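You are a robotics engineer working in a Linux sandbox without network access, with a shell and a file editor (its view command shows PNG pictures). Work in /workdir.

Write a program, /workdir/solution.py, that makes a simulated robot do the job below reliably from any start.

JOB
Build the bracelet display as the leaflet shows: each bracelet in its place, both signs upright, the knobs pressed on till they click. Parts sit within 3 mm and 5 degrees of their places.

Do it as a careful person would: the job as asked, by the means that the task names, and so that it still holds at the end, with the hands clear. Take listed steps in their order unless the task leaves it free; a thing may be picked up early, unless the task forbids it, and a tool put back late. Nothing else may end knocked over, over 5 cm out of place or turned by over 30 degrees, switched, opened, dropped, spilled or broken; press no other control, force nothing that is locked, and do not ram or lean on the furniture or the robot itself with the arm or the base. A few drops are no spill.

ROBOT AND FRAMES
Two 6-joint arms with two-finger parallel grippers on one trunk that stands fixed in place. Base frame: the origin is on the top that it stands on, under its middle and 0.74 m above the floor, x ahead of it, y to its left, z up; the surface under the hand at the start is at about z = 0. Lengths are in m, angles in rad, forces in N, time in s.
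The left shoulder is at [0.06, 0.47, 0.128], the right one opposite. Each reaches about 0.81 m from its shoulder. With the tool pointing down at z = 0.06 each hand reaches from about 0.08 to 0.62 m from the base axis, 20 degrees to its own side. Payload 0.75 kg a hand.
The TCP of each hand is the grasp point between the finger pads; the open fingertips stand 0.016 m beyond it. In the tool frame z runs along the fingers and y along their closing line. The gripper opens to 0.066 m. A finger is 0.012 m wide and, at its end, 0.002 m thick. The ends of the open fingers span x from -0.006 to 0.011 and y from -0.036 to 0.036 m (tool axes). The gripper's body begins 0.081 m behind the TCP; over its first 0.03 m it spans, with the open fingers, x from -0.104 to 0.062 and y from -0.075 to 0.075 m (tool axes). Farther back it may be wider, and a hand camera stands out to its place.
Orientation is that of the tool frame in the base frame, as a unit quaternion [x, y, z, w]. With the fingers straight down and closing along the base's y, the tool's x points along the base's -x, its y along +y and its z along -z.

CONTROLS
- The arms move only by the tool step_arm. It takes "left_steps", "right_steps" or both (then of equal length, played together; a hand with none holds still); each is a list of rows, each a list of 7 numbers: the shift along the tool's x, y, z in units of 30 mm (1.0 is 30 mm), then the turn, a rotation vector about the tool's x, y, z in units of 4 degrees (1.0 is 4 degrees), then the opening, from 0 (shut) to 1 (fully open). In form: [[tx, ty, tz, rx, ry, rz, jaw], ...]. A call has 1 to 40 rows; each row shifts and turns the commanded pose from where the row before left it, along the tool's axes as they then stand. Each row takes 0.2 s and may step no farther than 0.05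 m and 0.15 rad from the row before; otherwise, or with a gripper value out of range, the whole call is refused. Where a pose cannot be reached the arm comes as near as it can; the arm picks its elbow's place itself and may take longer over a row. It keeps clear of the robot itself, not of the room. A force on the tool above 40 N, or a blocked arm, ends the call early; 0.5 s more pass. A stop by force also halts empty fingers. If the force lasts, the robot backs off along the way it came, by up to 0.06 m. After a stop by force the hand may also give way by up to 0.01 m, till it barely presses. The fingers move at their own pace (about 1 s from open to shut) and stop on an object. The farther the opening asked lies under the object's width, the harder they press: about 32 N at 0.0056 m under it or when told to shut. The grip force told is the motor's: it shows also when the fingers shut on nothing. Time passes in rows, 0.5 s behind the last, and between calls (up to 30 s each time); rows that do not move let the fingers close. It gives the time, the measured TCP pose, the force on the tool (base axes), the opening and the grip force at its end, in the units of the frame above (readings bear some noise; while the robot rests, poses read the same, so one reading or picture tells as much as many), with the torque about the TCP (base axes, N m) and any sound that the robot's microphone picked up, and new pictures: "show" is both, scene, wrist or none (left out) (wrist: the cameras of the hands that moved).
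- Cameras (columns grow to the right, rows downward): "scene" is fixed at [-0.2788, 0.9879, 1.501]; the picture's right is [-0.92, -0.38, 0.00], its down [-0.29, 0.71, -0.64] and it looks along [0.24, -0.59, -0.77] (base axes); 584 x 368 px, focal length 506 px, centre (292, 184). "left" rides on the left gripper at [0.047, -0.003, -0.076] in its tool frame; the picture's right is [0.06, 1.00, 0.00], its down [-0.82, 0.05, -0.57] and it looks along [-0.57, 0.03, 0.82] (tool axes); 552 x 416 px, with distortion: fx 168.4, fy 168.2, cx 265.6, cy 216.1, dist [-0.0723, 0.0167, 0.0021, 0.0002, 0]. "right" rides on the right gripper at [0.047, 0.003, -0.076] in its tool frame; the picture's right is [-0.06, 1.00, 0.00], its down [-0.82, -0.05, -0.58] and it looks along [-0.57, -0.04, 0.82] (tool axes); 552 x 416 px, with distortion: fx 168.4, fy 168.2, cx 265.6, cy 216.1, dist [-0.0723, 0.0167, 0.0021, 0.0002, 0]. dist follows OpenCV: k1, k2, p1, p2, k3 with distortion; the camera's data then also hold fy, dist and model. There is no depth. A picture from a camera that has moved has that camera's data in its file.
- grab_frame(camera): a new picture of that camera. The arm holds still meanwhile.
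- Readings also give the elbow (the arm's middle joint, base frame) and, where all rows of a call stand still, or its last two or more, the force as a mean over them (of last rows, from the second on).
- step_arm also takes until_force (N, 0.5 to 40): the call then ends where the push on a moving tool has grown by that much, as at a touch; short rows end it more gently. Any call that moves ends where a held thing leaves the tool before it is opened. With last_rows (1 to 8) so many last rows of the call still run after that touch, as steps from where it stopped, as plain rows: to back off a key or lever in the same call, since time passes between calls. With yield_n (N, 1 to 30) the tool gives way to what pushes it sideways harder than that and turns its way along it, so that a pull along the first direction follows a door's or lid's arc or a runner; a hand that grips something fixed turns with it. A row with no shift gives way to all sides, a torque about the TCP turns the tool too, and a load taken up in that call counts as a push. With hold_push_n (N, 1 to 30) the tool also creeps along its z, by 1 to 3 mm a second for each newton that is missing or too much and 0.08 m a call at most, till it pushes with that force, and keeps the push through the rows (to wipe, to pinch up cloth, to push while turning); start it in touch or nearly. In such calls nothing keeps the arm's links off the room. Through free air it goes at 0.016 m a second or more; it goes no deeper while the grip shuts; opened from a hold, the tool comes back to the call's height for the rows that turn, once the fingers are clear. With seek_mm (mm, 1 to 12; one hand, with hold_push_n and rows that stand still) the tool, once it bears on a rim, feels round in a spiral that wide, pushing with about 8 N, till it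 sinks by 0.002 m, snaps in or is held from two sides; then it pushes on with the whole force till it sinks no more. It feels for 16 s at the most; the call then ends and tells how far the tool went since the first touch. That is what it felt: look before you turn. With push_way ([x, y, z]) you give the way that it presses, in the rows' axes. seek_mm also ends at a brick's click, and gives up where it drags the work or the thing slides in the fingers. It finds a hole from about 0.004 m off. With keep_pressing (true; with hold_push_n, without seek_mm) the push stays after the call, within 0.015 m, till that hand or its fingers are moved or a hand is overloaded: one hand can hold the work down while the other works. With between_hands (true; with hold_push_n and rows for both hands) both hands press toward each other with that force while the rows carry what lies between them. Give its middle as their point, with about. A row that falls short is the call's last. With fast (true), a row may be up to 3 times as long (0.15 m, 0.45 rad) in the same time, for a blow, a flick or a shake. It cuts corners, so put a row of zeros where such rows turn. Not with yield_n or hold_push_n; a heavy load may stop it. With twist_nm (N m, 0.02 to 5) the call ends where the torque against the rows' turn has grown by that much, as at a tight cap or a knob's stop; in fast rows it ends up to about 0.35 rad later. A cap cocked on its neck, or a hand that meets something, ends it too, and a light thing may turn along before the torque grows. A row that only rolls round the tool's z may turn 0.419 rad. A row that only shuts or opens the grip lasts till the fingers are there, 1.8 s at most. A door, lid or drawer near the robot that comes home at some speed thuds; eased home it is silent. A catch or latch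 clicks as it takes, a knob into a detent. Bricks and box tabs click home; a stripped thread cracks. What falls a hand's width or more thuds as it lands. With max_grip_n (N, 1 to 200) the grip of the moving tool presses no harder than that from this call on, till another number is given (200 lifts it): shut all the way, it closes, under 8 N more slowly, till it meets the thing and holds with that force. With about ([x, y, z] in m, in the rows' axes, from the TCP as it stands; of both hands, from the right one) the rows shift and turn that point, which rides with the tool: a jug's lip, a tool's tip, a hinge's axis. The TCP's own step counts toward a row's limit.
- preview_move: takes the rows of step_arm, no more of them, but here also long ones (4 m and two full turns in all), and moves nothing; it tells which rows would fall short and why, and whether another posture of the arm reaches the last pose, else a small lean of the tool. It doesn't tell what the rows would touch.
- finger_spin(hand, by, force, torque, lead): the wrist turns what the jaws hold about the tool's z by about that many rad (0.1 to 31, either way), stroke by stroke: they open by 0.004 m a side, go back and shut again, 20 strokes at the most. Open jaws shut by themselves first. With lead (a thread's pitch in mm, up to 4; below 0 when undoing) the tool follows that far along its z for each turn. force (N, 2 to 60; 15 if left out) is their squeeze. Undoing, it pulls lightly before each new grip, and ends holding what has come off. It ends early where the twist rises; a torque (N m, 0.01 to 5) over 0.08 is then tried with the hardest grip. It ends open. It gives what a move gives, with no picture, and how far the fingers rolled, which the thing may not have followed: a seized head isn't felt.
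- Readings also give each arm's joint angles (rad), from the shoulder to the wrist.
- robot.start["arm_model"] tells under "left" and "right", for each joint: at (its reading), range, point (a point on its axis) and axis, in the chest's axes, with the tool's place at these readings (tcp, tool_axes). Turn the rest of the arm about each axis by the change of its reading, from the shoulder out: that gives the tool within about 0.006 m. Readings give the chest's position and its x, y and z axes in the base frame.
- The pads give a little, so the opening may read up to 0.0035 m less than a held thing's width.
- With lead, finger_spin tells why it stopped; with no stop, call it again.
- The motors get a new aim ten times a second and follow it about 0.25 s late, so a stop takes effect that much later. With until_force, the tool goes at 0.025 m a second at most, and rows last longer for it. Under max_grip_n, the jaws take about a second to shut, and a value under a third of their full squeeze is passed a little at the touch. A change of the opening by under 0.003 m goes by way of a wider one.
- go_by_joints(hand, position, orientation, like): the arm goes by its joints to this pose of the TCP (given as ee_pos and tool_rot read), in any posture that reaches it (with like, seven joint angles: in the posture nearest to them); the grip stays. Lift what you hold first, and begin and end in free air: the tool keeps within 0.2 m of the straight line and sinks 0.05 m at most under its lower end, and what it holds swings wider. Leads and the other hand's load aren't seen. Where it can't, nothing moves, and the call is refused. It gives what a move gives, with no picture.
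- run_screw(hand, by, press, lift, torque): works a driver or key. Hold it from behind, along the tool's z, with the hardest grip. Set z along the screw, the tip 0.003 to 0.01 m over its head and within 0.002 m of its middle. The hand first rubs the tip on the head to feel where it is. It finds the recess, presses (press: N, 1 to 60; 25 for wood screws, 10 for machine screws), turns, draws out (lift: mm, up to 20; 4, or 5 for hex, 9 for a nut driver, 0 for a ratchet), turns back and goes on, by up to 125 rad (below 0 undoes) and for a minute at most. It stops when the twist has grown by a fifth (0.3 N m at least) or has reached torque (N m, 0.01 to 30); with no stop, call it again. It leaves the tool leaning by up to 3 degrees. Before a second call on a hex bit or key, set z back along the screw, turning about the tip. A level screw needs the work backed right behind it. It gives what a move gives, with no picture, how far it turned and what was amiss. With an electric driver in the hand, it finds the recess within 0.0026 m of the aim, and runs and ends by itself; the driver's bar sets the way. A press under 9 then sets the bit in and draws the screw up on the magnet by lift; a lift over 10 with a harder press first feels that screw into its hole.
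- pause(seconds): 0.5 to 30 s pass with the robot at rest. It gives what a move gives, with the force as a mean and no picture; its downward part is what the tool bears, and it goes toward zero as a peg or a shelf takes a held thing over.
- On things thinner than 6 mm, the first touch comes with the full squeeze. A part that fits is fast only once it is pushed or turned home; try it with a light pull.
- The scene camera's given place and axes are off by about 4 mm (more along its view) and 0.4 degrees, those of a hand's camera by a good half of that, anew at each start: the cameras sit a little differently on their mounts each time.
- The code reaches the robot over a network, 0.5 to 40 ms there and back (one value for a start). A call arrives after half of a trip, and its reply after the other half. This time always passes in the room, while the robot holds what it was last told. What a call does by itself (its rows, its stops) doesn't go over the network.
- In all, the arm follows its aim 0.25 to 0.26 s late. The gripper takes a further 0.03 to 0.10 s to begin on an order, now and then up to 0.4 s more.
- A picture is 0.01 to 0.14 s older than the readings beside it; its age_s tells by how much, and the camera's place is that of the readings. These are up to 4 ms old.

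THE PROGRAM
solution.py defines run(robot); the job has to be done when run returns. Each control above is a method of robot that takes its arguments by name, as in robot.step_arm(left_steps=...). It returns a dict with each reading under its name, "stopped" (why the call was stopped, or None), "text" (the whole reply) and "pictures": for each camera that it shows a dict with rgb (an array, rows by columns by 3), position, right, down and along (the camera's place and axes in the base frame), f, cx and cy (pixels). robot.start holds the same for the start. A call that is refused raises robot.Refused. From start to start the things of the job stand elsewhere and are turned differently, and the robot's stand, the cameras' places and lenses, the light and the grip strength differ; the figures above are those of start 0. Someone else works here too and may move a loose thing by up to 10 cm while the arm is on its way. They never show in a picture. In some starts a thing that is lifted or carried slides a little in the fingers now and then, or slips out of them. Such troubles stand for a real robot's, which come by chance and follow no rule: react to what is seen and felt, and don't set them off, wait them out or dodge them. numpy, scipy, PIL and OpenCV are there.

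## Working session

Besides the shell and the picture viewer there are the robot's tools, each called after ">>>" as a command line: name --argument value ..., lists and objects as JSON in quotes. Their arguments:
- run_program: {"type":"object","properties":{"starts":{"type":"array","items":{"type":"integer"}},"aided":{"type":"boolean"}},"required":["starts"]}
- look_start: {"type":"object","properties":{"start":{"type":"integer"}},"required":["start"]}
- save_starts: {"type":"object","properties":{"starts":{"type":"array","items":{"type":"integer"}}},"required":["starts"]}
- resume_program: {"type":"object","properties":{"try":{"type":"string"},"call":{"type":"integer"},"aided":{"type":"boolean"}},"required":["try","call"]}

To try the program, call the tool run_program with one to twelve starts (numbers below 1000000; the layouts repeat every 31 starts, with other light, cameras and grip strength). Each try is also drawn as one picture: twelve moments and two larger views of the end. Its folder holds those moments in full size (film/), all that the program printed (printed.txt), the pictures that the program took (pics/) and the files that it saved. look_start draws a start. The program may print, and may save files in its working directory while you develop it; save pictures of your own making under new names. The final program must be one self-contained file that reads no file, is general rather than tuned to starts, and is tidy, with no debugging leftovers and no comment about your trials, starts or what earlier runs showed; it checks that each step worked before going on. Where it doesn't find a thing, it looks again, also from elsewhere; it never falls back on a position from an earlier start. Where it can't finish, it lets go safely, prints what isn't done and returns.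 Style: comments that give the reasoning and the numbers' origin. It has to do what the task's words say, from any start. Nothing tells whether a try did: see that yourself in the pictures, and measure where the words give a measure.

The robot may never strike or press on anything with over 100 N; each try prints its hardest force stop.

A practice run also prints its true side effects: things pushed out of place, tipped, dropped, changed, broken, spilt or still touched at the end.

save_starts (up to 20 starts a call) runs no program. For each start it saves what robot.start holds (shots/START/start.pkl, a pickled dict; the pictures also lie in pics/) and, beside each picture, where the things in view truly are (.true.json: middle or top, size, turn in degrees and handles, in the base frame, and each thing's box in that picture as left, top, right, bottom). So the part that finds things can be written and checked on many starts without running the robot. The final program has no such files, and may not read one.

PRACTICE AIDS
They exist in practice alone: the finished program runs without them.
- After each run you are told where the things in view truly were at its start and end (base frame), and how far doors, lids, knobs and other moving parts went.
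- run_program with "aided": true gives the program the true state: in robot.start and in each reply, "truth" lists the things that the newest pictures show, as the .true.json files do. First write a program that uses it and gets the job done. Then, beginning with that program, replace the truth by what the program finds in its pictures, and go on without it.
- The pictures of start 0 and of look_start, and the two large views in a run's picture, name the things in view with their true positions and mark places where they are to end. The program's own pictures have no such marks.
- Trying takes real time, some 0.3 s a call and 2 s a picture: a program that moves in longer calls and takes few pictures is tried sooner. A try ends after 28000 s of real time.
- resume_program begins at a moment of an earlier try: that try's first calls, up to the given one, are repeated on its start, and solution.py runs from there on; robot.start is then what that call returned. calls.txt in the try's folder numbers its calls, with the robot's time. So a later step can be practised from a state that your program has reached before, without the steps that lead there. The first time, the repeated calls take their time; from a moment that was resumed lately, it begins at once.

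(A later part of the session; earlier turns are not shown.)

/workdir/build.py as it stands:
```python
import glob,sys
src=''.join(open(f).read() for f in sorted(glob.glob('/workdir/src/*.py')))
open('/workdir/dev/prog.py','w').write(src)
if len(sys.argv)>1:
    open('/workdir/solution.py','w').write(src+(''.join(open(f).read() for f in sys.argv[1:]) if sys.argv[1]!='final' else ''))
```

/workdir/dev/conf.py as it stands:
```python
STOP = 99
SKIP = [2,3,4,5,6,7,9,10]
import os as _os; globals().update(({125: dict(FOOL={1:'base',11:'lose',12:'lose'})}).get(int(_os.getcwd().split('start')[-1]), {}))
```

```bash
cd /workdir; cat src/22_ringfit.py src/30_arm.py
```

```text
# The mean outline of a braid (mm); it is as if it began a little under the table.
RING = hoop([(23, 2.6), (23, 12.6), (25, 16.6), (28.6, 16.6), (30.7, 12.6), (30.7, 2.6), (28.6, -1.4), (25, -1.4)])
KNOT_ANGLES = np.arange(0, 360, 1.0) * DEG


def fit_ring(views, pose, paint, others, reach):
    """Centre a bracelet in the plane of this pose and turn its x to the knot, if that shows. Gives the pose, and how clear it is.

    A braid has no clean outline, and the white and grey ones differ from the table mostly by their texture. So the look
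    of ring and background is learnt on the spot, and the silhouette is moved to where the pixels look most like ring.
    On the display, its roll and each bracelet under it are backgrounds of their own.
    """
    cell = 0.6 * MM
    half = int((0.046 + reach) / cell)
    plane = grid([-half, -half], [half + 1, half + 1], 1) * cell + 9 * MM * UP
    radius = np.hypot(plane[..., 0], plane[..., 1])
    stack = [other for other in others if np.linalg.norm((other.pose - pose)[:2, 3]) < 20 * MM]

    def blur(image, size):
        return cv2.GaussianBlur(image, (0, 0), size * MM / cell)

    hidden = [view.covered(others) for view in views]
    for reach in (reach, reach / 2, 2 * MM):
        steps = int(reach / cell)
        places, knots, clearness = 0, 0, []
        for view, covered in zip(views, hidden):
            pixels = view.project(apply(pose, plane))
            shown = view.shows(pixels, covered, pose[2, 3] + 18 * MM)
            colour = blur(view.colour(sample(view.rgb, pixels)), 0.4)
            texture = np.log(blur(np.abs(blur(colour[..., 0], 0.3) - blur(colour[..., 0], 1.45)), 1.3) + 0.008)
            looks = np.dstack([colour, texture])
            ring = sample(view.mask(RING, pose).astype(np.float32), pixels)
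            near = blur(ring, 1.5)
            inside, outside = shown & (near > 0.7), shown & (near < 0.1) & (radius < 0.048)
            foreign = [shown & (other.paint.match(colour) > 0.2) if isinstance(other, Bracelet) else
                       (sample(view.mask(other.hull(), other.pose), pixels) > 0) & (near < 0.3) & (radius < 0.03) for other in stack]
            rest = ~np.any(foreign + [~shown], 0)
            inside &= rest & (paint.rough | (paint.match(colour) > 0.3))
            backgrounds = [likelihood(looks, among) for among in foreign + [outside & rest] if among.sum() > 100]
            if min(inside.sum(), (outside & rest).sum()) < 300:
                continue
            odds = blur(likelihood(looks, inside) - np.max(backgrounds, 0), 0.5)
            evidence = np.float32(np.tanh(odds / 2) * shown)
            places = places + cv2.matchTemplate(evidence, ring[steps:-steps, steps:-steps], cv2.TM_CCORR)
            beyond = evidence * (near < 0.3)
            knots = knots + cv2.filter2D(beyond, -1, np.float32(radius < 5.5 * MM)[half - 10:half + 11, half - 10:half + 11])
            clearness.append((evidence[inside].mean() - evidence[outside].mean()) / 2)
        if not clearness:
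            return pose, 0.0
        places = cv2.resize(places, None, fx=3, fy=3, interpolation=cv2.INTER_CUBIC)
        row, column = (np.array(np.unravel_index(places.argmax(), places.shape)) - 1) / 3 - steps
        pose = pose @ shift(column * cell, row * cell)
    circle = [half + column, half + row] + 33 * MM / cell * np.c_[np.cos(KNOT_ANGLES), np.sin(KNOT_ANGLES)]
    knots = sample(knots, circle[None])[0] * (cell / MM) ** 2 / len(clearness)
    angle = KNOT_ANGLES[knots.argmax()]
    lead = knots.max() - knots[np.abs(wrap(KNOT_ANGLES - angle)) > 20 * DEG].max()      # mm² more than anywhere else
    weights = np.maximum(knots - knots.max() + 15, 0) * (np.abs(wrap(KNOT_ANGLES - angle)) < 12 * DEG)
    angle += weights @ wrap(KNOT_ANGLES - angle) / weights.sum()
    return pose @ turn(2, angle * (lead > 12)), np.mean(clearness)


def likelihood(looks, among):
    """Log density of each pixel's looks under a heavy-tailed bell that is fitted to the chosen pixels."""
    chosen = looks[among]
    spread = np.cov(chosen.T) + np.diag([0.05, 0.006, 0.008, 0.1]) ** 2
    gaps = looks - chosen.mean(0)
    return -0.5 * np.log(np.linalg.det(spread)) - 6 * np.log1p(((gaps @ np.linalg.inv(spread)) * gaps).sum(-1) / 8)


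class Braid:
    """The pattern of a bracelet in the fingers. Its outline can't tell a slide towards the camera from one across; this can."""

    def __init__(self, view, held, others):
        around, section = (a.ravel() for a in np.meshgrid(np.arange(0, 360, 2.5) * DEG, np.arange(-45, 226, 18) * DEG))
        outwards = np.c_[np.cos(around), np.sin(around), 0 * around]
        across, up = np.cos(section)[:, None], np.sin(section)[:, None] * UP
        self.points = (outwards * (27 + 3.5 * across) + 7.6 * UP + 8 * up) * MM      # on the ellipse that fills RING's section
        eye = apply(inverse(view.tool @ held), view.pose[:3, 3])
        self.facing = (unit(2 * outwards * across + up) * unit(eye - self.points)).sum(1) > 0.5
        self.first, self.held, self.shown = view, held, self.in_sight(view, held, others)

    def in_sight(self, view, held, others):
        points = apply(view.tool @ held, self.points)
        return self.facing & view.shows(view.project(points), view.covered(others), points[:, 2])

    def follow(self, view, others):
        """The pose, slid and swivelled between the pads, in which the pattern shows best; and its correlation."""
        held, points = self.held, self.points[self.shown & self.in_sight(view, self.held, others)]
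        if len(points) < 50:
            return held, 0.0

        def read(view, helds):
            """The fine light and shade at the points, for each pose in the tool's axes."""
            bright = view.colour(view.rgb)[..., 0]
            fine = cv2.GaussianBlur(bright, (0, 0), 0.8) - cv2.GaussianBlur(bright, (0, 0), 3)
            values = sample(fine, view.project(apply(view.tool @ helds, points)))
            return unit(values - values.mean(1, keepdims=True))

        pattern = read(self.first, held[None])[0]
        for step, count in ((1.5, 8), (0.5, 3)):      # mm
            x, z = (a.ravel() * step for a in np.meshgrid(*[np.arange(-count, count + 1)] * 2))
            best = []
            for swivel in np.arange(-2, 3) * 3 * step:
                helds = shift(x * MM, 0, z * MM) @ shift(*TIP) @ turn(1, swivel * DEG) @ shift(*-TIP) @ held
                scores = read(view, helds) @ pattern - 0.002 * (np.hypot(x, z) + abs(swivel))
                best.append((scores.max(), helds[scores.argmax()]))
            score, held = max(best, key=lambda item: item[0])
        return held, score


# ------------------------------------------------------------------ an arm

class Interrupted(Exception):
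    """A step can't go on as it was planned."""


class Arm:
    """Kinematics and motion. Joint angles are as the motors read them; poses are the true ones."""

    JOINTS = [0, 1, 3, 4, 5, 6]      # the third of the seven listed joints does not move
    COUNT = 0.0015                   # rad: one step of an encoder
    GIVE = np.array([4, 3.5, 3.5, 14, 14, 14]) / 1000      # rad per N m, from how far the joints sag under the arm's weight

    def __init__(self, robot, side):
        self.robot, self.side = robot, side
        start = robot.start
        model = start["arm_model"][side]
        points = np.array(model["point"])
        self.shoulder = points[1] + start["chest position"]
        upper = points[3] - points[1]
        self.upper, self.fore = np.linalg.norm(upper), np.linalg.norm(points[5] - points[3])
        self.hand = np.linalg.norm(model["tcp"] - points[5])
        self.sign = np.where([1, 0, 0, 1, 0, 1], np.sign(model["axis"][0][2]), 1.0)      # the left arm is mirrored
        waist = self.sign[0] * model["at"][0]
        self.crook = np.arctan2(upper[:2] @ [np.cos(waist), np.sin(waist)], upper[2]) - model["at"][1]
        self.limits = np.array(model["range"])[self.JOINTS]
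        self.offsets = np.zeros(6)      # true angles less read ones; calibration finds them
        self.heard = []
        self.take(start)
        # The task's figures for the camera's mount; calibration refines it.
        self.given_mount = shift(47 * MM, 2.9 * MM * self.sign[0], -75.4 * MM)
        self.given_mount[:3, :3] = Rotation.from_matrix(np.array(
            [[-0.06, -0.817, -0.5736], [0.9982, -0.049, -0.0348], [0, -0.5746, 0.8184]])
            * np.outer([1, self.sign[0], 1], [self.sign[0], 1, 1])).as_matrix()
        self.mount = self.given_mount
        self.aim = self.command = self.joints
        self.command_known = False
        self.way = np.ones(6)           # which way each joint was last driven; 0: it is to stay where it is
        self.learnt = np.zeros((2, 6))  # what the lag has beyond the usual, for each way
        self.jaw, self.parked = 1.0, False
        self.part = self.held = None    # what is in the fingers, and its pose in the tool's axes

    def take(self, reply):
        self.reply = reply
        joints = np.array(reply[self.side + "_joint angles"])[self.JOINTS]
        # The tool's pose is told more finely than the angles (0.1 mm against 1.5 mrad), so it is used to refine them.
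        pose = shift(*reply[self.side + "_ee_pos"])
        pose[:3, :3] = Rotation.from_quat(reply[self.side + "_tool_rot"]).as_matrix()
        gaps = difference(self.forward(joints + 1e-6 * np.eye(7, 6, -1)), pose) / np.repeat([0.1 * MM, 0.7e-3], 3)
        slopes = (gaps[1:] - gaps[0]) / 1e-6
        self.joints = joints - np.linalg.solve(slopes @ slopes.T + np.eye(6) / 1.5e-3 ** 2, slopes @ gaps[0])
        self.opening = reply[self.side + "_grip_width"]
        self.heard += [reply["heard"]] if "heard" in reply else []

    def forward(self, angles):
        q = np.moveaxis(angles * self.sign, -1, 0)
        return (shift(*self.shoulder) @ turn(2, q[0]) @ turn(1, q[1] + self.crook) @ shift(z=self.upper)
                @ turn(1, q[2] - self.crook) @ shift(z=self.fore)
                @ turn(2, q[3]) @ turn(1, q[4]) @ turn(2, q[5]) @ shift(z=self.hand))

    def tool(self, joints=None):
        return self.forward((self.joints if joints is None else joints) + self.offsets)

    def balls(self, joints, opening, load=None):
        """Balls round the hand with its load (given in tool axes), and round the forearm and the upper arm."""
        finger = FINGER_BALLS + [0, opening / 2, 0, 0]
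        tool = self.tool(joints)
        hand = moved(tool, np.vstack([finger, finger * [1, -1, 1, 1], PALM_BALLS] + ([] if load is None else [load])))
        upper_arm = shift(*self.shoulder) @ turn(2, self.sign[0] * joints[..., 0]) @ turn(1, joints[..., 1] + self.crook)
        elbow, wrist = apply(upper_arm, self.upper * UP), apply(tool, -self.hand * UP)
        links = [np.insert(a + share * (b - a), 3, 0.04, -1)      # in the pictures the links are under 8 cm thick
                 for a, b in ((wrist, elbow), (elbow, self.shoulder)) for share in (0.2, 0.4, 0.6, 0.8, 1)]
        return hand, np.stack(links[:5], -2), np.stack(links[5:], -2)

    def solve(self, pose):
        """Joints (elbow up) for the pose(s), and the room left to the nearest limit in rad; below 0: out of reach."""
        wrist = pose[..., :3, 3] - self.hand * pose[..., :3, 2] - self.shoulder
        waist, radius = np.arctan2(wrist[..., 1], wrist[..., 0]), np.hypot(wrist[..., 0], wrist[..., 1])
        cosine = ((wrist ** 2).sum(-1) - self.upper ** 2 - self.fore ** 2) / (2 * self.upper * self.fore)
        bend = np.arccos(np.clip(cosine, -1, 1))
        rise = np.arctan2(radius, wrist[..., 2]) - np.arctan2(self.fore * np.sin(bend), self.upper + self.fore * np.cos(bend))
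        rest = turn(1, -rise - bend) @ turn(2, -waist) @ pose
        joints = self.sign * np.stack([waist, rise - self.crook, bend + self.crook, np.arctan2(rest[..., 1, 2], rest[..., 0, 2]),
                                       np.arccos(np.clip(rest[..., 2, 2], -1, 1)), np.arctan2(rest[..., 2, 1], -rest[..., 2, 0])], -1)
        joints = joints - self.offsets
        room = np.minimum(joints - self.limits[:, 0], self.limits[:, 1] - joints).min(-1) - 0.06      # 0.06: the largest lag
        # A nearly straight elbow or wrist turns small moves into wide swings.
        room = np.minimum(room, np.minimum((np.where(cosine < 1, bend, 1 - cosine) - 0.4) / 3, joints[..., 4] - 0.3))
        return joints, np.minimum(room, 1.9 - np.abs(joints[..., 3]))

    def raised(self, joints, height, inwards=0.0):
        """The posture with the tool that much higher; drawn in towards the shoulder as far as is asked, or needed."""
        tool = self.tool(joints)
        for back in np.arange(inwards, 0.2, 0.02):
            found, room = self.solve(shift(*(height * UP - back * unit(tool[:3, 3] - self.shoulder) * [1, 1, 0])) @ tool)
            if room > -0.05 and np.abs(found - joints).max() < 1.5:
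                return found
        return joints

    def lag(self, joints, way):
        """How far a command has to lead the joints that are driven this way: sag and friction, as measured in free air."""
        radius = self.upper * np.sin(joints[1] + self.crook) + self.fore * np.sin(joints[1] + joints[2])
        sag = np.array([0, -49 * radius, -5, 0, 0, 0])
        friction = np.array([3, 11 + 17 * radius, 9, 3, 3, 3.5])
        return (sag + way * friction) / 1000 + (self.learnt * [1 + way, 1 - way]).sum(0) / 2

    def rows_to(self, command):
        """The rows that take the commanded pose to these joint angles."""
        for count in itertools.count(int(np.abs(command - self.command).sum() / 0.3) + 1):
            poses = self.forward(np.linspace(self.command, command, count + 1))
            steps = inverse(poses[:-1]) @ poses[1:]
            shifts, turns = steps[:, :3, 3], Rotation.from_matrix(steps[:, :3, :3]).as_rotvec()
            if np.linalg.norm(shifts, axis=1).max() < 0.045 and np.linalg.norm(turns, axis=1).max() < 0.14:      # a row's limits
                break
        rows = np.c_[shifts / 0.03, turns / (4 * DEG), np.full(count, self.jaw)].tolist()
        self.command = command
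        return rows

    def send(self, rows, **options):
        for first in range(0, len(rows), 40):
            try:
                self.take(self.robot.step_arm(**{self.side + "_steps": rows[first:first + 40]}, **options))
                trouble = self.reply["stopped"] or ("short" in self.reply["text"] and "a pose was not reached")
            except self.robot.Refused as refusal:
                trouble = str(refusal)
            if trouble:
                self.lose_command()
                raise Interrupted(trouble)

    def lose_command(self):
        """The robot has moved the commanded pose by itself: guess it, until anchor() sets it anew."""
        self.command = self.joints + (self.lag(self.joints, self.way) + self.lag(self.joints, -self.way)) / 2
        self.command_known = False

    def anchor(self):
        """Rows are relative; go_by_joints is absolute, so it makes the commanded pose known. Free air only."""
        if not self.command_known:
            pose = self.forward(self.command)
            with contextlib.suppress(self.robot.Refused):      # then the guess has to do until the next time
                self.take(self.robot.go_by_joints(hand=self.side, position=pose[:3, 3].tolist(),
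                                                  orientation=Rotation.from_matrix(pose[:3, :3]).as_quat().tolist(),
                                                  like=np.insert(self.command, 2, 0).tolist()))
                self.command_known = not self.reply["stopped"]

    def follow(self, path, still=0, **options):
        """Drive through these joint angles, each joint led by its lag."""
        rows, last, self.aim = [], self.joints, path[-1]
        for joints in path:
            moving = np.abs(joints - last) > self.COUNT
            self.way = np.where(moving, np.sign(joints - last), self.way)
            last = np.where(moving, joints, last)
            rows += self.rows_to(joints + self.lag(joints, self.way))
        self.send(rows + [[0.0] * 6 + [self.jaw]] * still, **options)

    def line(self, pose, step=0.02, start=None):
        """Joints along the straight line to the pose."""
        start = self.tool() if start is None else start
        way = difference(pose, start)
        count = int(max(np.linalg.norm(way[:3]) / step, np.linalg.norm(way[3:]) / 0.12)) + 1
        joints, room = self.solve(np.array([nudged(start, way * k / count) for k in range(1, count + 1)]))
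        if room.min() < -0.05 or np.abs(np.diff(joints, axis=0)).max(initial=0) > 1:
            raise Interrupted("a pose is out of reach")
        return joints

    def rise(self, height):
        """Straight up, as far as the arm reaches."""
        for step in np.diff(np.linspace(0, height, int(height / 0.04) + 2)):
            self.follow(np.linspace(self.joints, self.raised(self.joints, step), 4)[1:])

    def settle(self, pose, point=TIP):
        """Come to rest with this point of the tool within 0.5 mm of its place, and 1.5 mm of its height; gives the error left.

        What is left in free air is lag that wasn't allowed for, and is learnt; not so if the tool stays too high: that is a touch.
        """
        before, held_up = self.learnt.copy(), 0
        for _ in range(12):
            self.learnt = np.clip(self.learnt + 0.5 * np.array([self.way > 0, self.way < 0]) * (self.aim - self.joints), -0.015, 0.015)
            error = apply(self.tool(), point) - apply(pose, point)
            held_up = held_up + 1 if error[2] > 1.5 * MM else 0
            off = np.hypot(*error[:2]) if abs(error[2]) < 1.5 * MM else np.inf
            if held_up == 5:
                self.learnt = before
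            if held_up == 5 or off < 0.5 * MM:
                break
            aim = self.solve(pose)[0]
            if off < 3 * MM:      # the large joints stick, and then jump by 2 mm: they are relieved, and the wrist does the rest
                levers = (apply(self.tool(self.joints + 1e-6 * np.eye(6)[3:5]), point) - apply(self.tool(), point))[:, :2] / 1e-6
                aim[:5] = self.joints[:5] - np.r_[0, 0, 0, np.linalg.solve(levers.T, error[:2])]
                self.way = self.way * (np.abs(aim - self.joints) > self.COUNT)
            self.follow([aim])
        return error

    def press(self, pose, force):
        """Press straight down from this pose. A command that just lay lower would push outwards too, as the joints give unequally."""
        joints = self.solve(pose)[0]
        levers = (self.tool(joints) - self.tool(joints + 1e-6 * np.eye(6)))[:, 2, 3] / 1e-6
        self.way = np.where(np.abs(levers) > 0.02, np.sign(levers), self.way)
        self.send(self.rows_to(joints + self.lag(joints, self.way) + self.GIVE * levers * force))

    def grip(self, opening):
        """A row that only moves the fingers lasts till they are there."""
        self.jaw = float(np.clip(opening / FULL_OPENING, 0, 1))
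        self.send([[0.0] * 6 + [self.jaw]])

    def look(self):
        return View(self.robot.grab_frame(camera=self.side)["pictures"][self.side], self)
```

```bash
cd /workdir; cat src/50_world.py src/60_eyes.py
```

```text
# ------------------------------------------------------------------ keeping clear

class World:
    """The things that have been found, the clutter that is left over, and ways for the arms between them."""

    MARGIN = 25 * MM      # a hand under way strays from its path by up to half of this
    TRUNK = [Solid(0, 50, radius=55), Solid(0, 100, radius=35), Solid(0, 900, radius=25, x=-5)]
    FOOT = [Solid(0, 30, radius=105), Solid(0, 160, radius=50)]      # of an arm

    def __init__(self, arms):
        self.arms, self.things, self.clutter = arms, [], None

    def known(self, *but):
        return [thing for thing in self.things if thing.pose is not None and thing not in but]

    def carve(self, views):
        """Clutter is the space up to 6 cm high which no picture shows to be bare table or a known thing."""
        table = grid(*WORK_AREA, 0.01).reshape(-1, 3)
        points = np.vstack([table + z * UP for z in np.arange(0.005, 0.06, 0.01)])
        free, seen = np.zeros((2, len(points)), bool)
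        for view in views:
            pixels = view.project(points)
            shown = view.shows(pixels)
            strange = cv2.erode(np.uint8(TABLE.map(view) < 0.3) & (view.covered(self.known()) == 0), np.ones((3, 3), np.uint8))
            free |= shown & (view.read(strange, pixels) == 0)
            seen |= shown
        standing = np.logical_and.accumulate((seen & ~free).reshape(-1, len(table))).ravel()
        self.clutter = cKDTree(np.vstack([points[standing], [0, 0, -1]]))

    def gaps(self, arm, joints, opening, load=None, but=(), at_work=False):
        """For each posture, the distance that the arm keeps from each obstacle; the last is the table.

        At work the fingers move slowly and are meant to come close, so their distances count up to fourfold.
        """
        hand, forearm, upper = arm.balls(joints, opening, load)
        both = np.concatenate([hand, forearm], -2)
        low, high = both[..., :2].reshape(-1, 2).min(0), both[..., :2].reshape(-1, 2).max(0)

        weights = np.ones(both.shape[-2])
        if at_work:
            weights[:2 * len(FINGER_BALLS)] = np.tile(np.interp(FINGER_BALLS[:, 2] / MM, [-60, -20, 12], [1.5, 2, 4]), 2)

        def to_solids(solids, pose, balls=both):
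            distances = np.min([solid.distance(pose, balls[..., :3]) for solid in solids], 0) - balls[..., 3]
            return (distances * weights[:balls.shape[-2]]).min(-1)

        def to_balls(others, balls):
            a, b = balls[..., None, :], others[..., None, :, :]
            return (np.linalg.norm(a[..., :3] - b[..., :3], axis=-1) - a[..., 3] - b[..., 3]).min((-1, -2))

        def doubtful(gap):
            """What is only surmised is avoided, but bars the way only from 4 cm deep on."""
            return 5 * MM + np.where(gap > 0, gap, gap / 8)

        # The robot keeps these balls off a point of the arm's foot: there preview_move begins to refuse.
        guard = np.array([(0, side * (opening / MM / 2 + 4), -38, 151) for side in (-1, 1)] + [(-11, 0, -108, 182)]) * MM
        gaps = [to_balls(np.array([[*arm.shoulder[:2], 35 * MM, 0]]), moved(arm.tool(joints), guard)),
                to_balls(upper[..., 1:, :], hand), to_solids(self.TRUNK, np.eye(4)),
                to_solids(self.FOOT, shift(*arm.shoulder[:2]), hand)]
        if not at_work:      # before an arm sets to work, the other one makes way
            other, = (a for a in self.arms if a is not arm)
            gaps.append(to_balls(np.vstack(other.balls(other.joints, other.opening))[::3], both[..., ::2, :]) - 0.04)
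        for thing in self.known(*but):
            if isinstance(thing, Leaflet):      # other cards may stand in a row with it
                wall = -apply(inverse(thing.pose @ turn(1, Leaflet.LEAN)), both[..., :3])[..., 0] - both[..., 3]
                wall = np.maximum(wall.clip(-0.01 if at_work else 3 * MM), both[..., 2] - 0.3)      # it never bars the way
                gaps += [to_solids(thing.solids, thing.pose), doubtful(wall.min(-1))]
            elif np.linalg.norm(thing.pose[:2, 3] - thing.pose[:2, 3].clip(low, high)) < 0.2:
                gaps.append(to_solids(thing.solids, thing.pose))
        if self.clutter is not None:
            distances = self.clutter.query(hand[..., :3], distance_upper_bound=0.08)[0].clip(0, 1) - hand[..., 3] - 5 * MM
            gaps.append(doubtful(np.maximum(distances, distances * weights[:hand.shape[-2]]).min(-1)))
        return np.stack(gaps + [(hand[..., 2] - hand[..., 3]).min(-1)], -1)

    def cost(self, arm, poses, opening, but=()):
        """How ill each tool pose suits the arm: 0 with room all round, infinite out of reach or in a collision."""
        joints, room = arm.solve(poses)
        room, cost = np.where(poses[..., 2, 2] < 0, room, -1), np.full(room.shape, np.inf)      # the fingers never point up
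        if (room > 0).any():
            gaps = self.gaps(arm, joints[room > 0], opening, None, but, True)
            crowding = sum(weight * (np.maximum(1 - gaps[:, :-1] / near, 0) ** 2).sum(-1)
                           for weight, near in ((4, self.MARGIN), (10, 8 * MM)))
            cost[room > 0] = np.where(gaps.min(-1) > 0, crowding + np.maximum(1 - room[room > 0] / 0.3, 0) ** 2, np.inf)
        return cost

    def route(self, arm, goal):
        """Joint angles to pass through: straight if that is clear, else with both ends raised, and drawn in if need be."""
        load = None if arm.part is None else moved(arm.held, np.vstack([solid.balls() for solid in arm.part.solids]))
        best, best_lack = None, np.inf
        ways = [(0, 0)] + [(height, inwards) for inwards in (0, 0.06, 0.12) for height in (0.04, 0.08, 0.13, 0.19)]
        for height, inwards in ways:
            corners = [arm.joints] + [arm.raised(end, height, inwards) for end in (arm.joints, goal) if height] + [goal]
            path = np.vstack([np.linspace(a, b, int(np.abs(b - a) @ [25, 25, 20, 10, 10, 6]) + 2)      # a posture every 2 cm or so
                              for a, b in zip(corners, corners[1:])])
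            gaps = self.gaps(arm, path, arm.opening, load, [arm.part])
            # Near its ends the way may be as narrow as they are.
            tips = arm.tool(path)[:, :3, 3]
            wanted = np.minimum(*(gaps[end] + 0.3 * np.linalg.norm(tips - tips[end], axis=1)[:, None] for end in (0, -1)))
            lacks = (np.minimum(wanted, self.MARGIN) - gaps).max(0).clip(0)
            lack = np.linalg.norm(lacks)
            if lack < best_lack - 1 * MM and lacks.max() < 18 * MM:
                best, best_lack = corners[1:], lack
            if lack < 3 * MM:
                break
        if best is None:
            raise Interrupted("no clear way")
        return best

    def free_spots(self, thing, pose=np.eye(4), count=10):
        """Places on the table with room for the thing in this pose, above all those between the arms."""
        spots = grid((0.1, -0.36), (0.5, 0.22), 0.02).reshape(-1, 3) + 8 * MM * UP
        fixed = [(solid, shift(*arm.shoulder[:2])) for arm in self.arms for solid in self.FOOT] + [(self.TRUNK[0], np.eye(4))]
        solids = fixed + [(solid, other.pose) for other in self.known(thing) for solid in other.solids]
        room = np.min([solid.distance(pose, spots) for solid, pose in solids] + [self.clutter.query(spots)[0]], 0)
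        room -= np.linalg.norm(apply(pose, np.vstack(thing.hull()))[:, :2], axis=1).max()
        merit = np.where(room > 10 * MM, np.minimum(room, 0.05) - 0.15 * np.abs(spots[:, 1]), -np.inf)
        for _ in range(count):
            if merit.max() > -np.inf:
                spot = spots[merit.argmax()]
                merit[np.linalg.norm(spots - spot, axis=1) < 0.07] = -np.inf
                yield spot[:2]


# ------------------------------------------------------------------ choosing arm and grasp

class Move:
    """One carry: the arm takes the part with this grip, at this yaw and lean, to the goal. That is a pose on the table or,
    if the part is to be fitted into something, one in the base's axes."""

    def __init__(self, cost, hand, index, goal, fitted, final):
        self.cost, (self.arm, self.grip), self.index, self.goal, self.fitted, self.final = cost, hand, index, goal, fitted, final
        self.grasp, self.approach = self.grip.grasps[index], self.grip.approaches[index]


def plan(world, part, base):
    """The next move towards the part's place. Its first grip is the best; the others are for awkward cases."""
    if part.fallen():
        return tipping_move(world, part)
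    move = cheapest_move(world, part, base, part.grips[:1])
    if move.cost > 6 and len(part.grips) > 1:
        move = cheapest_move(world, part, base, part.grips)
    return move


def grasp_costs(world, part, hand, pose, rise=None, among=...):
    """For each of the grip's grasps, or those among them, how ill it suits the arm with the part at this pose, and above that."""
    (arm, grip), up = hand, rise or part.rise(hand[1])
    stops = [(1, 0, grip.grasps), (0.3, up / 2, grip.approaches), (0.15, up, grip.approaches), (0.15, up, grip.grasps)]
    return sum(weight * world.cost(arm, shift(z=z) @ pose @ poses[among], grip.opening, [part]) for weight, z, poses in stops)


def taking_costs(world, part, hand):
    costs = grasp_costs(world, part, hand, part.pose)
    for tried, index in part.failed:
        costs[index] += 1.5 * (tried == hand)
    return costs


def tipping_move(world, part):
    """A part that has fallen over is stood up on the table, a quarter turn at a time. If no hand can come at it low enough
    for that, it is first carried to where one can."""
    hands = [(arm, part.tipping) for arm in world.arms]
    spots = list(world.free_spots(part, part.falls[0], 6)) or [part.pose[:2, 3]]
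    standing = np.array([flat(*spot, yaw) for spot in spots for yaw in YAWS[::2]])[:, None]
    goals, rest, moves = np.vstack([standing] + [standing @ fall for fall in part.falls]), [np.zeros(len(standing))], []
    for k, fall in enumerate(part.falls):      # what the next quarter turn would cost from there, and 6 for each one to come
        among = [12, 0], [2 * k, 2 * k + 1]
        rest.append(np.min([grasp_costs(world, part, hand, standing @ fall, among=among).min(1) for hand in hands], 0) + 6 * (k + 1))
    for hand in hands:
        takes = taking_costs(world, part, hand)
        among = takes.argmin(0), np.arange(len(TIPPING))      # the best yaw for each lean
        total = takes[among] + grasp_costs(world, part, hand, goals, among=among) + np.concatenate(rest)[:, None]
        goal, lean = np.unravel_index(total.argmin(), total.shape)
        moves.append(Move(total.min(), hand, (among[0][lean], lean), goals[goal, 0], False, False))
    return min(moves, key=lambda move: move.cost)


def cheapest_move(world, part, base, grips):
    """If no arm can well take the part to its place in one carry, it is first set down where the rest is easy."""
    hands = list(itertools.product(world.arms, grips))

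    def costs(pose, rise=None):
        return {hand: grasp_costs(world, part, hand, pose, rise) for hand in hands}

    def carry(hand, take, put, turn_steps):
        """The cheapest grasp where the part is turned by so many steps of YAWS: its cost and its index."""
        total = take + np.roll(put, -turn_steps, 0) + hand[1].dislike
        return total.min(), np.unravel_index(total.argmin(), total.shape)

    takes, puts = {hand: taking_costs(world, part, hand) for hand in hands}, costs(base @ part.place, part.depth + 20 * MM)
    moves = [Move(cost, hand, index, part.place @ turn(2, YAWS[k]), True, True)
             for hand in hands for k in part.turns for cost, index in [carry(hand, takes[hand], puts[hand], k)]]
    if min(move.cost for move in moves) > min(map(np.min, takes.values())) + min(map(np.min, puts.values())) + 3:
        fitted = part.slots is not None
        for stop in part.slots if fitted else [flat(*spot) for spot in world.free_spots(part)]:
            there = costs(base @ stop if fitted else stop)
            for k in part.turns if fitted else range(len(YAWS)):
                rest = min(carry(hand, np.roll(there[hand], -k, 0), puts[hand], j)[0] for hand in hands for j in part.turns)
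                moves += [Move(cost + rest + 2.5, hand, index, stop @ turn(2, YAWS[k]), fitted, False)
                          for hand in hands for cost, index in [carry(hand, takes[hand], there[hand], k)]]
    return min(moves, key=lambda move: move.cost)


# ------------------------------------------------------------------ finding the things

class Eyes:
    """Looks with the hand cameras, and keeps the world up to date."""

    SURVEY = [(0.34, 0), (0.16, -12), (0.47, 12)]    # x and lean of the hand: together they show the arm's half of the table
    ASIDE = [0, 0.07, -0.07]                         # each further survey is made from elsewhere
    # Bearing, lean and spin for calibrating: they differ in every joint, and are mirrored for the left arm. The last four are spares.
    POSTURES = [(0, 10, 70), (-30, 45, -140), (30, 45, -70), (70, 45, -70), (0, -10, 0), (30, 45, 140), (-70, 45, 70),
                (-30, 25, 0), (0, 45, 0), (45, 20, 0), (0, 25, -70)]

    def __init__(self, robot):
        self.robot = robot
        self.arms = [Arm(robot, "right"), Arm(robot, "left")]
        self.world, self.calibration = World(self.arms), Calibration(self.arms)
        self.base, self.leaflet, self.holder, self.parts = Base("base"), Leaflet("leaflet"), Holder("sign holder"), parts_in_order()
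        self.world.things = [self.base, self.leaflet, self.holder] + self.parts

    def travel(self, arm, pose):
        """Through free air to the pose."""
        joints, room = arm.solve(pose)
        if room < -0.05:
            raise Interrupted("a pose is out of reach")
        arm.parked = False
        arm.anchor()
        arm.follow(self.world.route(arm, joints), still=1)

    def clear_way(self, arm=None):
        """Every other arm goes aside, and is high enough there to be clear of all that stands on the table."""
        for other in self.arms:
            if other is not arm and not other.parked:
                self.travel(other, hand_pose([0.26, 0.45 * np.sign(other.shoulder[1]), 0.26]))
                other.parked = True

    def look_from(self, arm, pose):
        """A list with the picture from this pose; an empty one if the arm can't get there."""
        if pose is None:
            return []
        try:
            self.clear_way(arm)
            self.travel(arm, pose)
        except Interrupted:
            return []
        return [arm.look()]

    @staticmethod
    def bearing(arm, point):
        return np.arctan2(*(point - arm.shoulder)[1::-1])

    def vantage(self, arm, point, bearings, lean, spins, lowest=0.115):
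        """The best pose near this one from which the camera looks at the point; angles in degrees, and the bearing counts from
        the shoulder's. The fingertips stay above the lowest height: that of the tallest loose part, wherever that may be."""
        off, bearing, spin, farther = (a.ravel() for a in np.meshgrid([0, 10, -10, 20, -20], bearings, spins, np.arange(0, 0.1, 0.03)))
        distance = 0.1 + farther + max(lowest - point[2], 0.04)
        # The camera sits 76 mm behind the TCP, and 47 mm aside.
        poses = (flat(*point[:2], bearing * DEG + self.bearing(arm, point), point[2]) @ turn(1, np.pi - (lean + off) * DEG)
                 @ turn(2, spin * DEG) @ shift(-40 * MM, 0, 76 * MM - distance))
        costs = (self.world.cost(arm, poses, arm.opening, [arm.part])
                 + np.abs(off) / 20 + np.abs(bearing - bearing[0]) / 100 + np.abs(spin - spin[0]) / 200 + 10 * farther)
        costs[apply(poses, TIP)[:, 2] < lowest] = np.inf
        return poses[costs.argmin()] if costs.min() < 4 else None

    def survey(self, arm, aside):
        """Pictures of the arm's half of the table, from 0.24 m up."""
        y = (-0.29 if arm.side == "right" else 0.16) + aside
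        for x, lean in self.SURVEY:
            yield from self.look_from(arm, hand_pose([x, y, 0.24], 0, lean * DEG))

    def find(self, thing, views, low=WORK_AREA[0], high=WORK_AREA[1]):
        """Search the pictures for a thing on the table."""
        others = [other for other in self.world.known(thing) if not (thing is self.base and other.mounted or
                                                                     thing is self.holder and isinstance(other, Sign))]
        levels = [0] + [22 * MM] * (isinstance(thing, Part) and thing.taken_from is not None)      # it may have fallen on the base
        places = [place for level in levels if views for stencils, yaws in thing.patterns()
                  for place in search(views, thing.paint, stencils, yaws, low, high, others, level=level)
                  if not level or self.base.solids[0].distance(self.base.pose, place[1][:3, 3] - 10 * MM * UP) < 0]
        found = []
        for score, place in places:
            near = [view for view in views if view.shows(view.project(apply(place, lathe([(15, 10)], 6)))).any()]
            near = sorted(near, key=lambda view: np.linalg.norm(view.pose[:3, 3] - place[:3, 3]))[:3]
            taken = any(solid.distance(other.pose, place[:3, 3] + 5 * MM * UP) < 0 for other in others for solid in other.solids)
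            if near and not taken and score > max(0.3, 0.7 * max(score for score, _ in places)):
                pose, support = thing.recognise(near, place, others)
                found += [(support + 0.3 * score, pose)] * int(support > thing.enough)
        if found:
            self.locate(thing, max(found, key=lambda item: item[0])[1])
        return bool(found)

    def locate(self, thing, pose):
        """Note the thing's pose, and that of the parts which stand on it."""
        thing.pose = pose
        for part in self.parts:
            if thing is self.base and part.mounted:
                part.pose = pose @ part.place
            elif thing is self.holder and isinstance(part, Sign) and not part.mounted:
                part.pose = pose @ Holder.SLOTS[part.name]

    def look_around(self, thing, arm, lowest=0.115):
        """Look for the thing round the spot where it was last seen; it is moved by 10 cm at most, or has fallen there."""
        spot, views = thing.last_seen, []
        for bearing, lean in ((0, 10), (60, 25), (-60, 25)):
            new = self.look_from(arm, self.vantage(arm, spot, bearing, lean, [0, 45, -45], lowest))
            views += new
            if new and len(views) > 1 and self.find(thing, views, spot[:2] - 0.15, spot[:2] + 0.15):
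                return True
        return False

    def look_for(self, thing):
        """Look for a thing that isn't where it was: round that spot with either arm, then all over the table."""
        if thing.last_seen is not None:
            for arm in sorted(self.arms, key=lambda arm: np.linalg.norm(arm.shoulder - thing.last_seen)):
                if self.look_around(thing, arm):
                    return True
        return any(self.find(thing, [view for arm in self.arms for view in self.survey(arm, aside)]) for aside in self.ASIDE[::-1])

    def calibrate(self, arm, view):
        """Use this picture of the base to calibrate the arm."""
        def best(guesses):
            return max((Fit(self.base, guess, [view], [0.03] * 3 + [0.1] * 3, 16) for guess in guesses), key=lambda fit: fit.support)

        fit = None if self.base.pose is None else best([self.base.pose])
        if fit is None or fit.support < 0.7:
            fit = best([guess for _, place in search([view], WALNUT, Base.stencils, Base.yaws, *WORK_AREA, count=2)
                        for guess in self.base.guesses(place)])
        if fit.support < 0.7 or fit.shown < 80:
            return False
        # An arm that isn't calibrated yet sees the base up to 4 cm off; beyond that it has been moved.
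        allowed = 0.02 if self.calibration.pictures(arm) else 0.045
        if self.base.pose is None or np.linalg.norm((fit.pose - self.base.pose)[:2, 3]) > allowed:
            self.calibration.places.append(np.r_[fit.pose[:2, 3], heading(fit.pose)])
        self.calibration.see_base(view, fit)
        self.base.pose = self.calibration.base()
        return True

    def begin(self):
        """Calibrate both arms, and find the things."""
        views = []
        for arm in self.arms:
            self.calibration.see_fingers(View(self.robot.start["pictures"][arm.side], arm))
        for arm in self.arms:
            for aside in self.ASIDE:
                for view in self.survey(arm, aside):
                    views.append(view)
                    if not self.calibration.pictures(arm):
                        self.calibrate(arm, view)
                if self.base.pose is not None:
                    break
            else:
                raise Interrupted("the base is not to be found")
            if self.leaflet.pose is None:
                self.find(self.leaflet, [view.update() for view in views])
            for bearing, lean, spin in self.POSTURES:
                if self.calibration.pictures(arm) < 8:
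                    pose = self.vantage(arm, self.base.pose[:3, 3] + 0.02 * UP, arm.sign[0] * bearing, lean, [arm.sign[0] * spin], 0.14)
                    for view in self.look_from(arm, pose):
                        self.calibrate(arm, view)
            if self.calibration.pictures(arm) < 3:
                raise Interrupted(f"the {arm.side} hand's camera doesn't get to see the base")
        views = [view.update() for view in views]
        for thing in sorted(self.world.things[1:], key=lambda thing: isinstance(thing, (Bracelet, Knob))):      # the large ones first
            if not isinstance(thing, Sign):
                self.find(thing, views)
        self.world.carve(views)
```

```bash
cd /workdir; cat runs/035_start146/printed.txt; cat runs/035_start151/printed.txt; ls runs/035_start146 runs/035_start146/pics | head -40; ls runs/035_start146/pics | wc -l; cat mk.sh; cat dev/main.py; cat dev/sum.sh
```

```text
header sign: it isn't where it was
header sign: the fingers are held up
header sign: it isn't where it was
header sign: it isn't where it was
header sign: it isn't where it was
header sign: it isn't where it was
header sign: the fingers are held up
The display is built.
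display roll: stopped in row 10 (left hand): the held thing left the tool; the commanded pose is now the measured one
The display is built.
runs/035_start146:
calls.txt
film
film.png
pics
printed.txt
solution.py

runs/035_start146/pics:
000_left.json
000_left.png
000_right.json
000_right.png
000_scene.json
000_scene.png
006_right.json
006_right.png
008_right.json
008_right.png
011_right.json
011_right.png
013_right.json
013_right.png
016_right.json
016_right.png
018_right.json
018_right.png
021_right.json
021_right.png
023_right.json
023_right.png
026_right.json
026_right.png
028_right.json
028_right.png
032_left.json
032_left.png
034_left.json
034_left.png
037_left.json
454
#!/bin/bash
# mk.sh [STOP [rundir checkpoint]] : dev build
cd /workdir
echo "STOP = ${1:-99}" > dev/conf.py
if [ -n "$2" ]; then c=$(grep "^CHECKPOINT $3 " $2/out.txt | head -1 | cut -d' ' -f4); echo "RESUME = ('/workdir/$2', $3, $c)" >> dev/conf.py; echo call $c; fi
[ -n "$SKIP" ] && echo "SKIP = $SKIP" >> dev/conf.py
[ -n "$DROP" ] && echo "DROP = $DROP" >> dev/conf.py
[ -n "$PER" ] && echo "import os as _os; globals().update(($PER).get(int(_os.getcwd().split('start')[-1]), {}))" >> dev/conf.py
python3 build.py dev/logtail.py dev/main.py dev/conf.py dev/guard.py && python3 -c "import ast;ast.parse(open('solution.py').read())"

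# dev harness: logging by wrapping, checkpoints, truth comparison, overlays
RESUME = None
STOP = 99
SKIP = ()
_st = {'k': 0, 'n0': 0}
_print = print
def print(*a): say('!!', *a)
def _v(x): return '[' + ' '.join('%.1f' % v for v in np.ravel(x)) + ']'
def _d(d): return _v(d[:3] * 1e3) + _v(d[3:] / DEG)
def _overlay(what, thing, pose, views):
    k = _st['k'] = _st['k'] + 1; ims = []
    for view in views:
        im = cv2.resize(view.rgb[..., ::-1].copy(), None, fx=2, fy=2, interpolation=cv2.INTER_CUBIC)
        for pieces, _ in thing.faces:
            for p in view.outline(pieces, pose, view.hidden)[1]: cv2.circle(im, tuple(np.rint((p * 2 + .5) * 16).astype(int)), 12, (0, 255, 0), -1, cv2.LINE_AA, 4)
        ims.append(im)
    cv2.imwrite('o%03d_%s_%s.jpg' % (k, what, thing.name.split()[0]), np.hstack(ims), [1, 85])
    job = _st['job']
    _st['rb'].note('dev', what=what, thing=thing.name, pose=pose, k=k, n=len(views), side=view.arm.side, offsets=view.arm.offsets, mount=view.arm.mount,
                   things=[(t.pose, t.mounted) for t in job.world.things], held=view.arm.held)
    return k
def _truth(thing, pose):
    t = _st['rb'].truth; b = [x for x in t if x['name'] == 'display base']
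    if b: _st['b'] = b[0]
    ts = [x for x in t if x['name'] == thing.name]
    if not ts or 'b' not in _st: return ''
    b = _st['b']; M = _st['job'].base.pose @ inverse(flat(b['centre'][0], b['centre'][1], (b['yaw'] + 90) * DEG))
    h = np.vstack(thing.hull()); c = apply(pose, (h.min(0) + h.max(0)) / 2)
    x = min(ts, key=lambda x: np.linalg.norm(apply(M, np.array(x['centre'])) - c))
    yaw = wrap(heading(M) + x['yaw'] * DEG - heading(pose))
    return ' T%s' % _v((apply(M, np.array(x['centre'])) - c) * 1e3) + ('' if isinstance(thing, (Roll, Knob)) else 'y%.0f' % ((yaw if isinstance(thing, Bracelet) else wrap(2 * yaw) / 2) / DEG)) + ('t%d' % x['tilt'] if x['tilt'] else '')
def _wrap(cls, name):
    def deco(f):
        old = getattr(cls, name) if cls else globals()[name]
        new = lambda *a, **k: f(old, *a, **k)
        setattr(cls, name, new) if cls else globals().__setitem__(name, new)
    return deco
def _measure(old, self, views, pose, others, reach, spreads=None):
    p, s = old(self, views, pose, others, reach, spreads)
    if isinstance(self, Underside): self = _st["job"].parts[9]
    if spreads and not isinstance(self, Base):
        what = 'base' if isinstance(self, Base) else 'last' if spreads == [SNUG] else 'look'
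        k = _overlay(what, self, p, views)
        say(' %s#%d %.2f' % (what, k, s), _d(difference(p, pose)) + (_truth(self, p) if what == 'look' else ''))
    return p, s
_wrap(Thing, 'measure')(_measure); _wrap(Bracelet, 'measure')(_measure)
@_wrap(Job, 'see_base')
def _(old, job, views):
    b = job.base.pose; F = globals()['Fit']; fits = []
    globals()['Fit'] = lambda *a, **k: fits.append(F(*a, **k)) or fits[-1]
    try: r = old(job, views)
    finally: globals()['Fit'] = F
    k = _overlay('base', job.base, job.base.pose, views); d = difference(job.base.pose, flat(*b[:2, 3], heading(b)))
    say(' base#%d' % k, '/'.join('%.2f' % f.support for f in fits), _v(d[:3] * 1e3)); return r
def _held(old, self, view, held, others, lifted):
    _st['s'] = None; F = globals()['Fit']; fits = []
    globals()['Fit'] = lambda *a, **k: fits.append(F(*a, **k)) or fits[-1]
    try: p = old(self, view, held, others, lifted)
    finally: globals()['Fit'] = F
    k = _overlay('held', self, view.tool @ p, [view]); s = fits[0].support if fits else _st['s']
    near = np.linalg.norm((view.tool @ p - _st['job'].base.pose)[:2, 3]) < .09
    say(' held#%d' % k, '%.2f' % s if s else '', '' if lifted else 'w%.1f' % (view.opening * 1e3), _d(difference(p, held)) + (_truth(self, view.tool @ p) if near else '')); return p
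for _c in (Part, Bracelet, Knob): _wrap(_c, 'measure_held')(_held)
del _c
@_wrap(Braid, 'follow')
def _(old, *a):
    r = old(*a); _st['s'] = r[1]; return r
@_wrap(Arm, 'settle')
def _(old, *a, **k):
    e = old(*a, **k)
    if np.hypot(*e[:2]) > .7e-3 or abs(e[2]) > 1.5e-3: say(' settle', _v(e * 1e3))
    return e
@_wrap(Job, 'feel_down')
def _(old, job, arm, goal):
    hs = []; f = arm.follow
    def g(path, **k):
        f(path, **k); hs.append(('o' if len(path) > 1 else '') + '%.0f' % (job.height(arm, goal) * 1e3))
    arm.follow = g
    try: return old(job, arm, goal)
    finally: del arm.follow; say(' feel', *hs)
@_wrap(Job, 'release')
def _(old, job, move, goal):
    arm = move.arm; say(' release', _v((arm.tool() @ arm.held - goal)[:3, 3] * 1e3), *arm.heard); arm.heard.clear(); return old(job, move, goal)
@_wrap(None, 'plan')
def _(old, world, part, base):
    m = old(world, part, base)
    say('%s c%d %s g%d y%.0f l%.0f $%.1f %s' % (part.name.split()[0], _st['rb'].n + _st['n0'], m.arm.side[0], (part.grips + [m.grip]).index(m.grip), YAWS[m.index[0]] / DEG, m.grip.leans[m.index[1]], m.cost, '' if m.final else 'relay%s t%.0f' % (_v(m.goal[:2, 3] * 1e3), tilt(m.goal) / DEG))); return m
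@_wrap(Job, 'find')
def _(old, job, thing, *a, **k):
    r = old(job, thing, *a, **k)
    if _st.get('begun') or not r: say('!! find', thing.name, r and _v(thing.pose[:3, 3] * 1e3) + _truth(thing, thing.pose))
    return r
@_wrap(Job, 'begin')
def _(old, job):
    if not RESUME:
        _st['job'] = job; old(job)
        say('begin', [job.calibration.pictures(a) for a in job.arms], len(job.calibration.places))
    else:
        u = _pickle.Unpickler(open('%s/ck%02d.pkl' % RESUME[:2], 'rb')); u.persistent_load = lambda k: globals()[k]
        job.__dict__.update(u.load().__dict__); job.robot = rb = _st['rb']; _st['job'] = job; _st['n0'] = RESUME[2]; job.share_out = lambda: 0
        for a in job.arms: a.robot = rb; a.take(rb.start)
        for p, q in zip(job.parts, parts_in_order()):
            if not p.mounted: p.__dict__.update({k: v for k, v in q.__dict__.items() if k != 'pose'})
    _st['begun'] = True
@_wrap(Job, 'mount')
def _(old, job, part):
    n = job.parts.index(part)
    if n >= STOP or n in SKIP or part.mounted: return
    checkpoint(job, _st['rb'], n); old(job, part)
DROP = ()
@_wrap(Job, 'deliver')
def _(old, job, move):
    arm, part = move.arm, move.arm.part; n = job.parts.index(part)
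    if n in DROP and not getattr(part, 'dropped', 0):      # fault injection
        part.dropped = 1; rng = np.random.default_rng(int(abs(job.base.pose[0, 3]) * 1e6) + n)
        a, b = arm.tool(), shift(z=part.depth + 20 * MM) @ job.base.pose @ move.goal @ inverse(arm.held)
        for _ in range(30):
            f = rng.uniform(0, .8); at = nudged(a, difference(b, a) * f); yaw = rng.uniform(0, 6.3)
            at = nudged(at, np.r_[0, 0, .01, .7 * np.cos(yaw), .7 * np.sin(yaw), 0]); at[2, 3] = max(a[2, 3], min(at[2, 3], .13))
            if job.world.cost(arm, at[None], arm.opening, [part])[0] < 1:
                job.travel(arm, at); arm.grip(66 * MM); arm.grip(66 * MM); arm.grip(0); say('!! DROP', part.name, '%.1f' % f, _v(at[:3, 3] * 1e3)); raise Interrupted('injected drop')
    return old(job, move)
FOOL = {}
@_wrap(Job, 'examine')
def _(old, job, part, move):
    how = part.times_fitted and FOOL.pop(job.parts.index(part), None)
    if how: say('!! FOOL', how)
    if how == 'lose': part.lose(); raise Interrupted('injected loss')
    if how == 'base': job.locate(job.base, shift(-.03, .04) @ job.base.pose); part.pose = job.base.pose @ part.place
    return old(job, part, move)
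def checkpoint(job, rb, n):
    keep = job.robot; job.robot = None; so = job.__dict__.pop('share_out', 0)
    for a in job.arms: a.robot = None; a.reply = None
    ev = job.calibration.evidence; job.calibration.evidence = []
    with open('ck%02d.pkl' % n, 'wb') as f:
        p = _pickle.Pickler(f); names = {id(v): k for k, v in globals().items() if isinstance(v, type) and v.__module__ == __name__}
        p.persistent_id = lambda o: names.get(id(o)); p.dump(job)
    job.robot = keep; job.calibration.evidence = ev
    for a in job.arms: a.robot = keep
    say('CHECKPOINT', n, 'call', rb.n + _st['n0'], 't', rb.t, 'cpu %.0f' % _time.process_time())
@_wrap(None, 'run')
def _(old, robot):
    rb = _st['rb'] = Logged(robot)
    try: old(rb)
    finally:
        _st['t'] = rb.t; r = rb.grab_frame(camera='scene'); say('END t', _st.get('t'), 'cpu %.0f' % _time.process_time())

        say('VERDICT', verdict(rb.truth))
def verdict(t):
    b = [x for x in t if x['name'] == 'display base']
    if not b: return 'no truth'
    B = flat(b[0]['centre'][0], b[0]['centre'][1], (b[0]['yaw'] + 90) * DEG); out = []
    for p in parts_in_order():
        G = B @ p.place; ts = [x for x in t if x['name'] == p.name]
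        if not ts: out.append(p.name[:4] + '?'); continue
        x = min(ts, key=lambda x: np.linalg.norm(x['centre'][:2] - G[:2, 3]))
        c = np.array(x['centre']); yaw = x['yaw'] * DEG
        if isinstance(p, Bracelet): c[:2] -= 0.003 * np.array([np.cos(yaw), np.sin(yaw)])
        dy = wrap((yaw - heading(G)) * len(p.turns)) / len(p.turns) / DEG * (len(p.turns) < 24)
        out.append('%s %.1f/%.0f/%.0f/%d' % (p.name[:4], np.linalg.norm(c[:2] - G[:2, 3]) * 1e3, (x['foot_top_z'][0] - G[2, 3]) * 1e3, dy, x['tilt']))
    return ' '.join(out)
#!/bin/bash
# short summary of runs: troubles, carries per part, verdict
for r in "$@"; do echo "== $r $(grep -h '^END' $r/out.txt) carries: $(grep -v '^ \|^CHECK\|^!!\|^END\|^VERD\|^begin' $r/out.txt | cut -c1-2 | uniq -c | awk '{printf "%s%s ", $2, $1}')"
grep '^!!\|Error\|Traceback' $r/out.txt | grep -v 'is built\|find .* False' | cut -c1-110 | uniq -c | sed 's/^ *1 //' | head -${N:-8}
grep -h VERDICT $r/out.txt | python3 -c "
import sys,re
for l in sys.stdin:
    it=re.findall(r'(\w+) +(\S+)/(\S+)/(\S+)/(\S+)',l); bad=[x for x in it if (float(x[1])**2+float(x[2])**2)**.5>2.4 or abs(float(x[3]))>3 or float(x[4])>1]
    print('   rings',*[x[1] for x in it[2:8]],'| flagged:',*['%s %s/%s/%s/%s'%x for x in bad[:4]],re.findall(r'\w+\?',l) or '')"
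done
```

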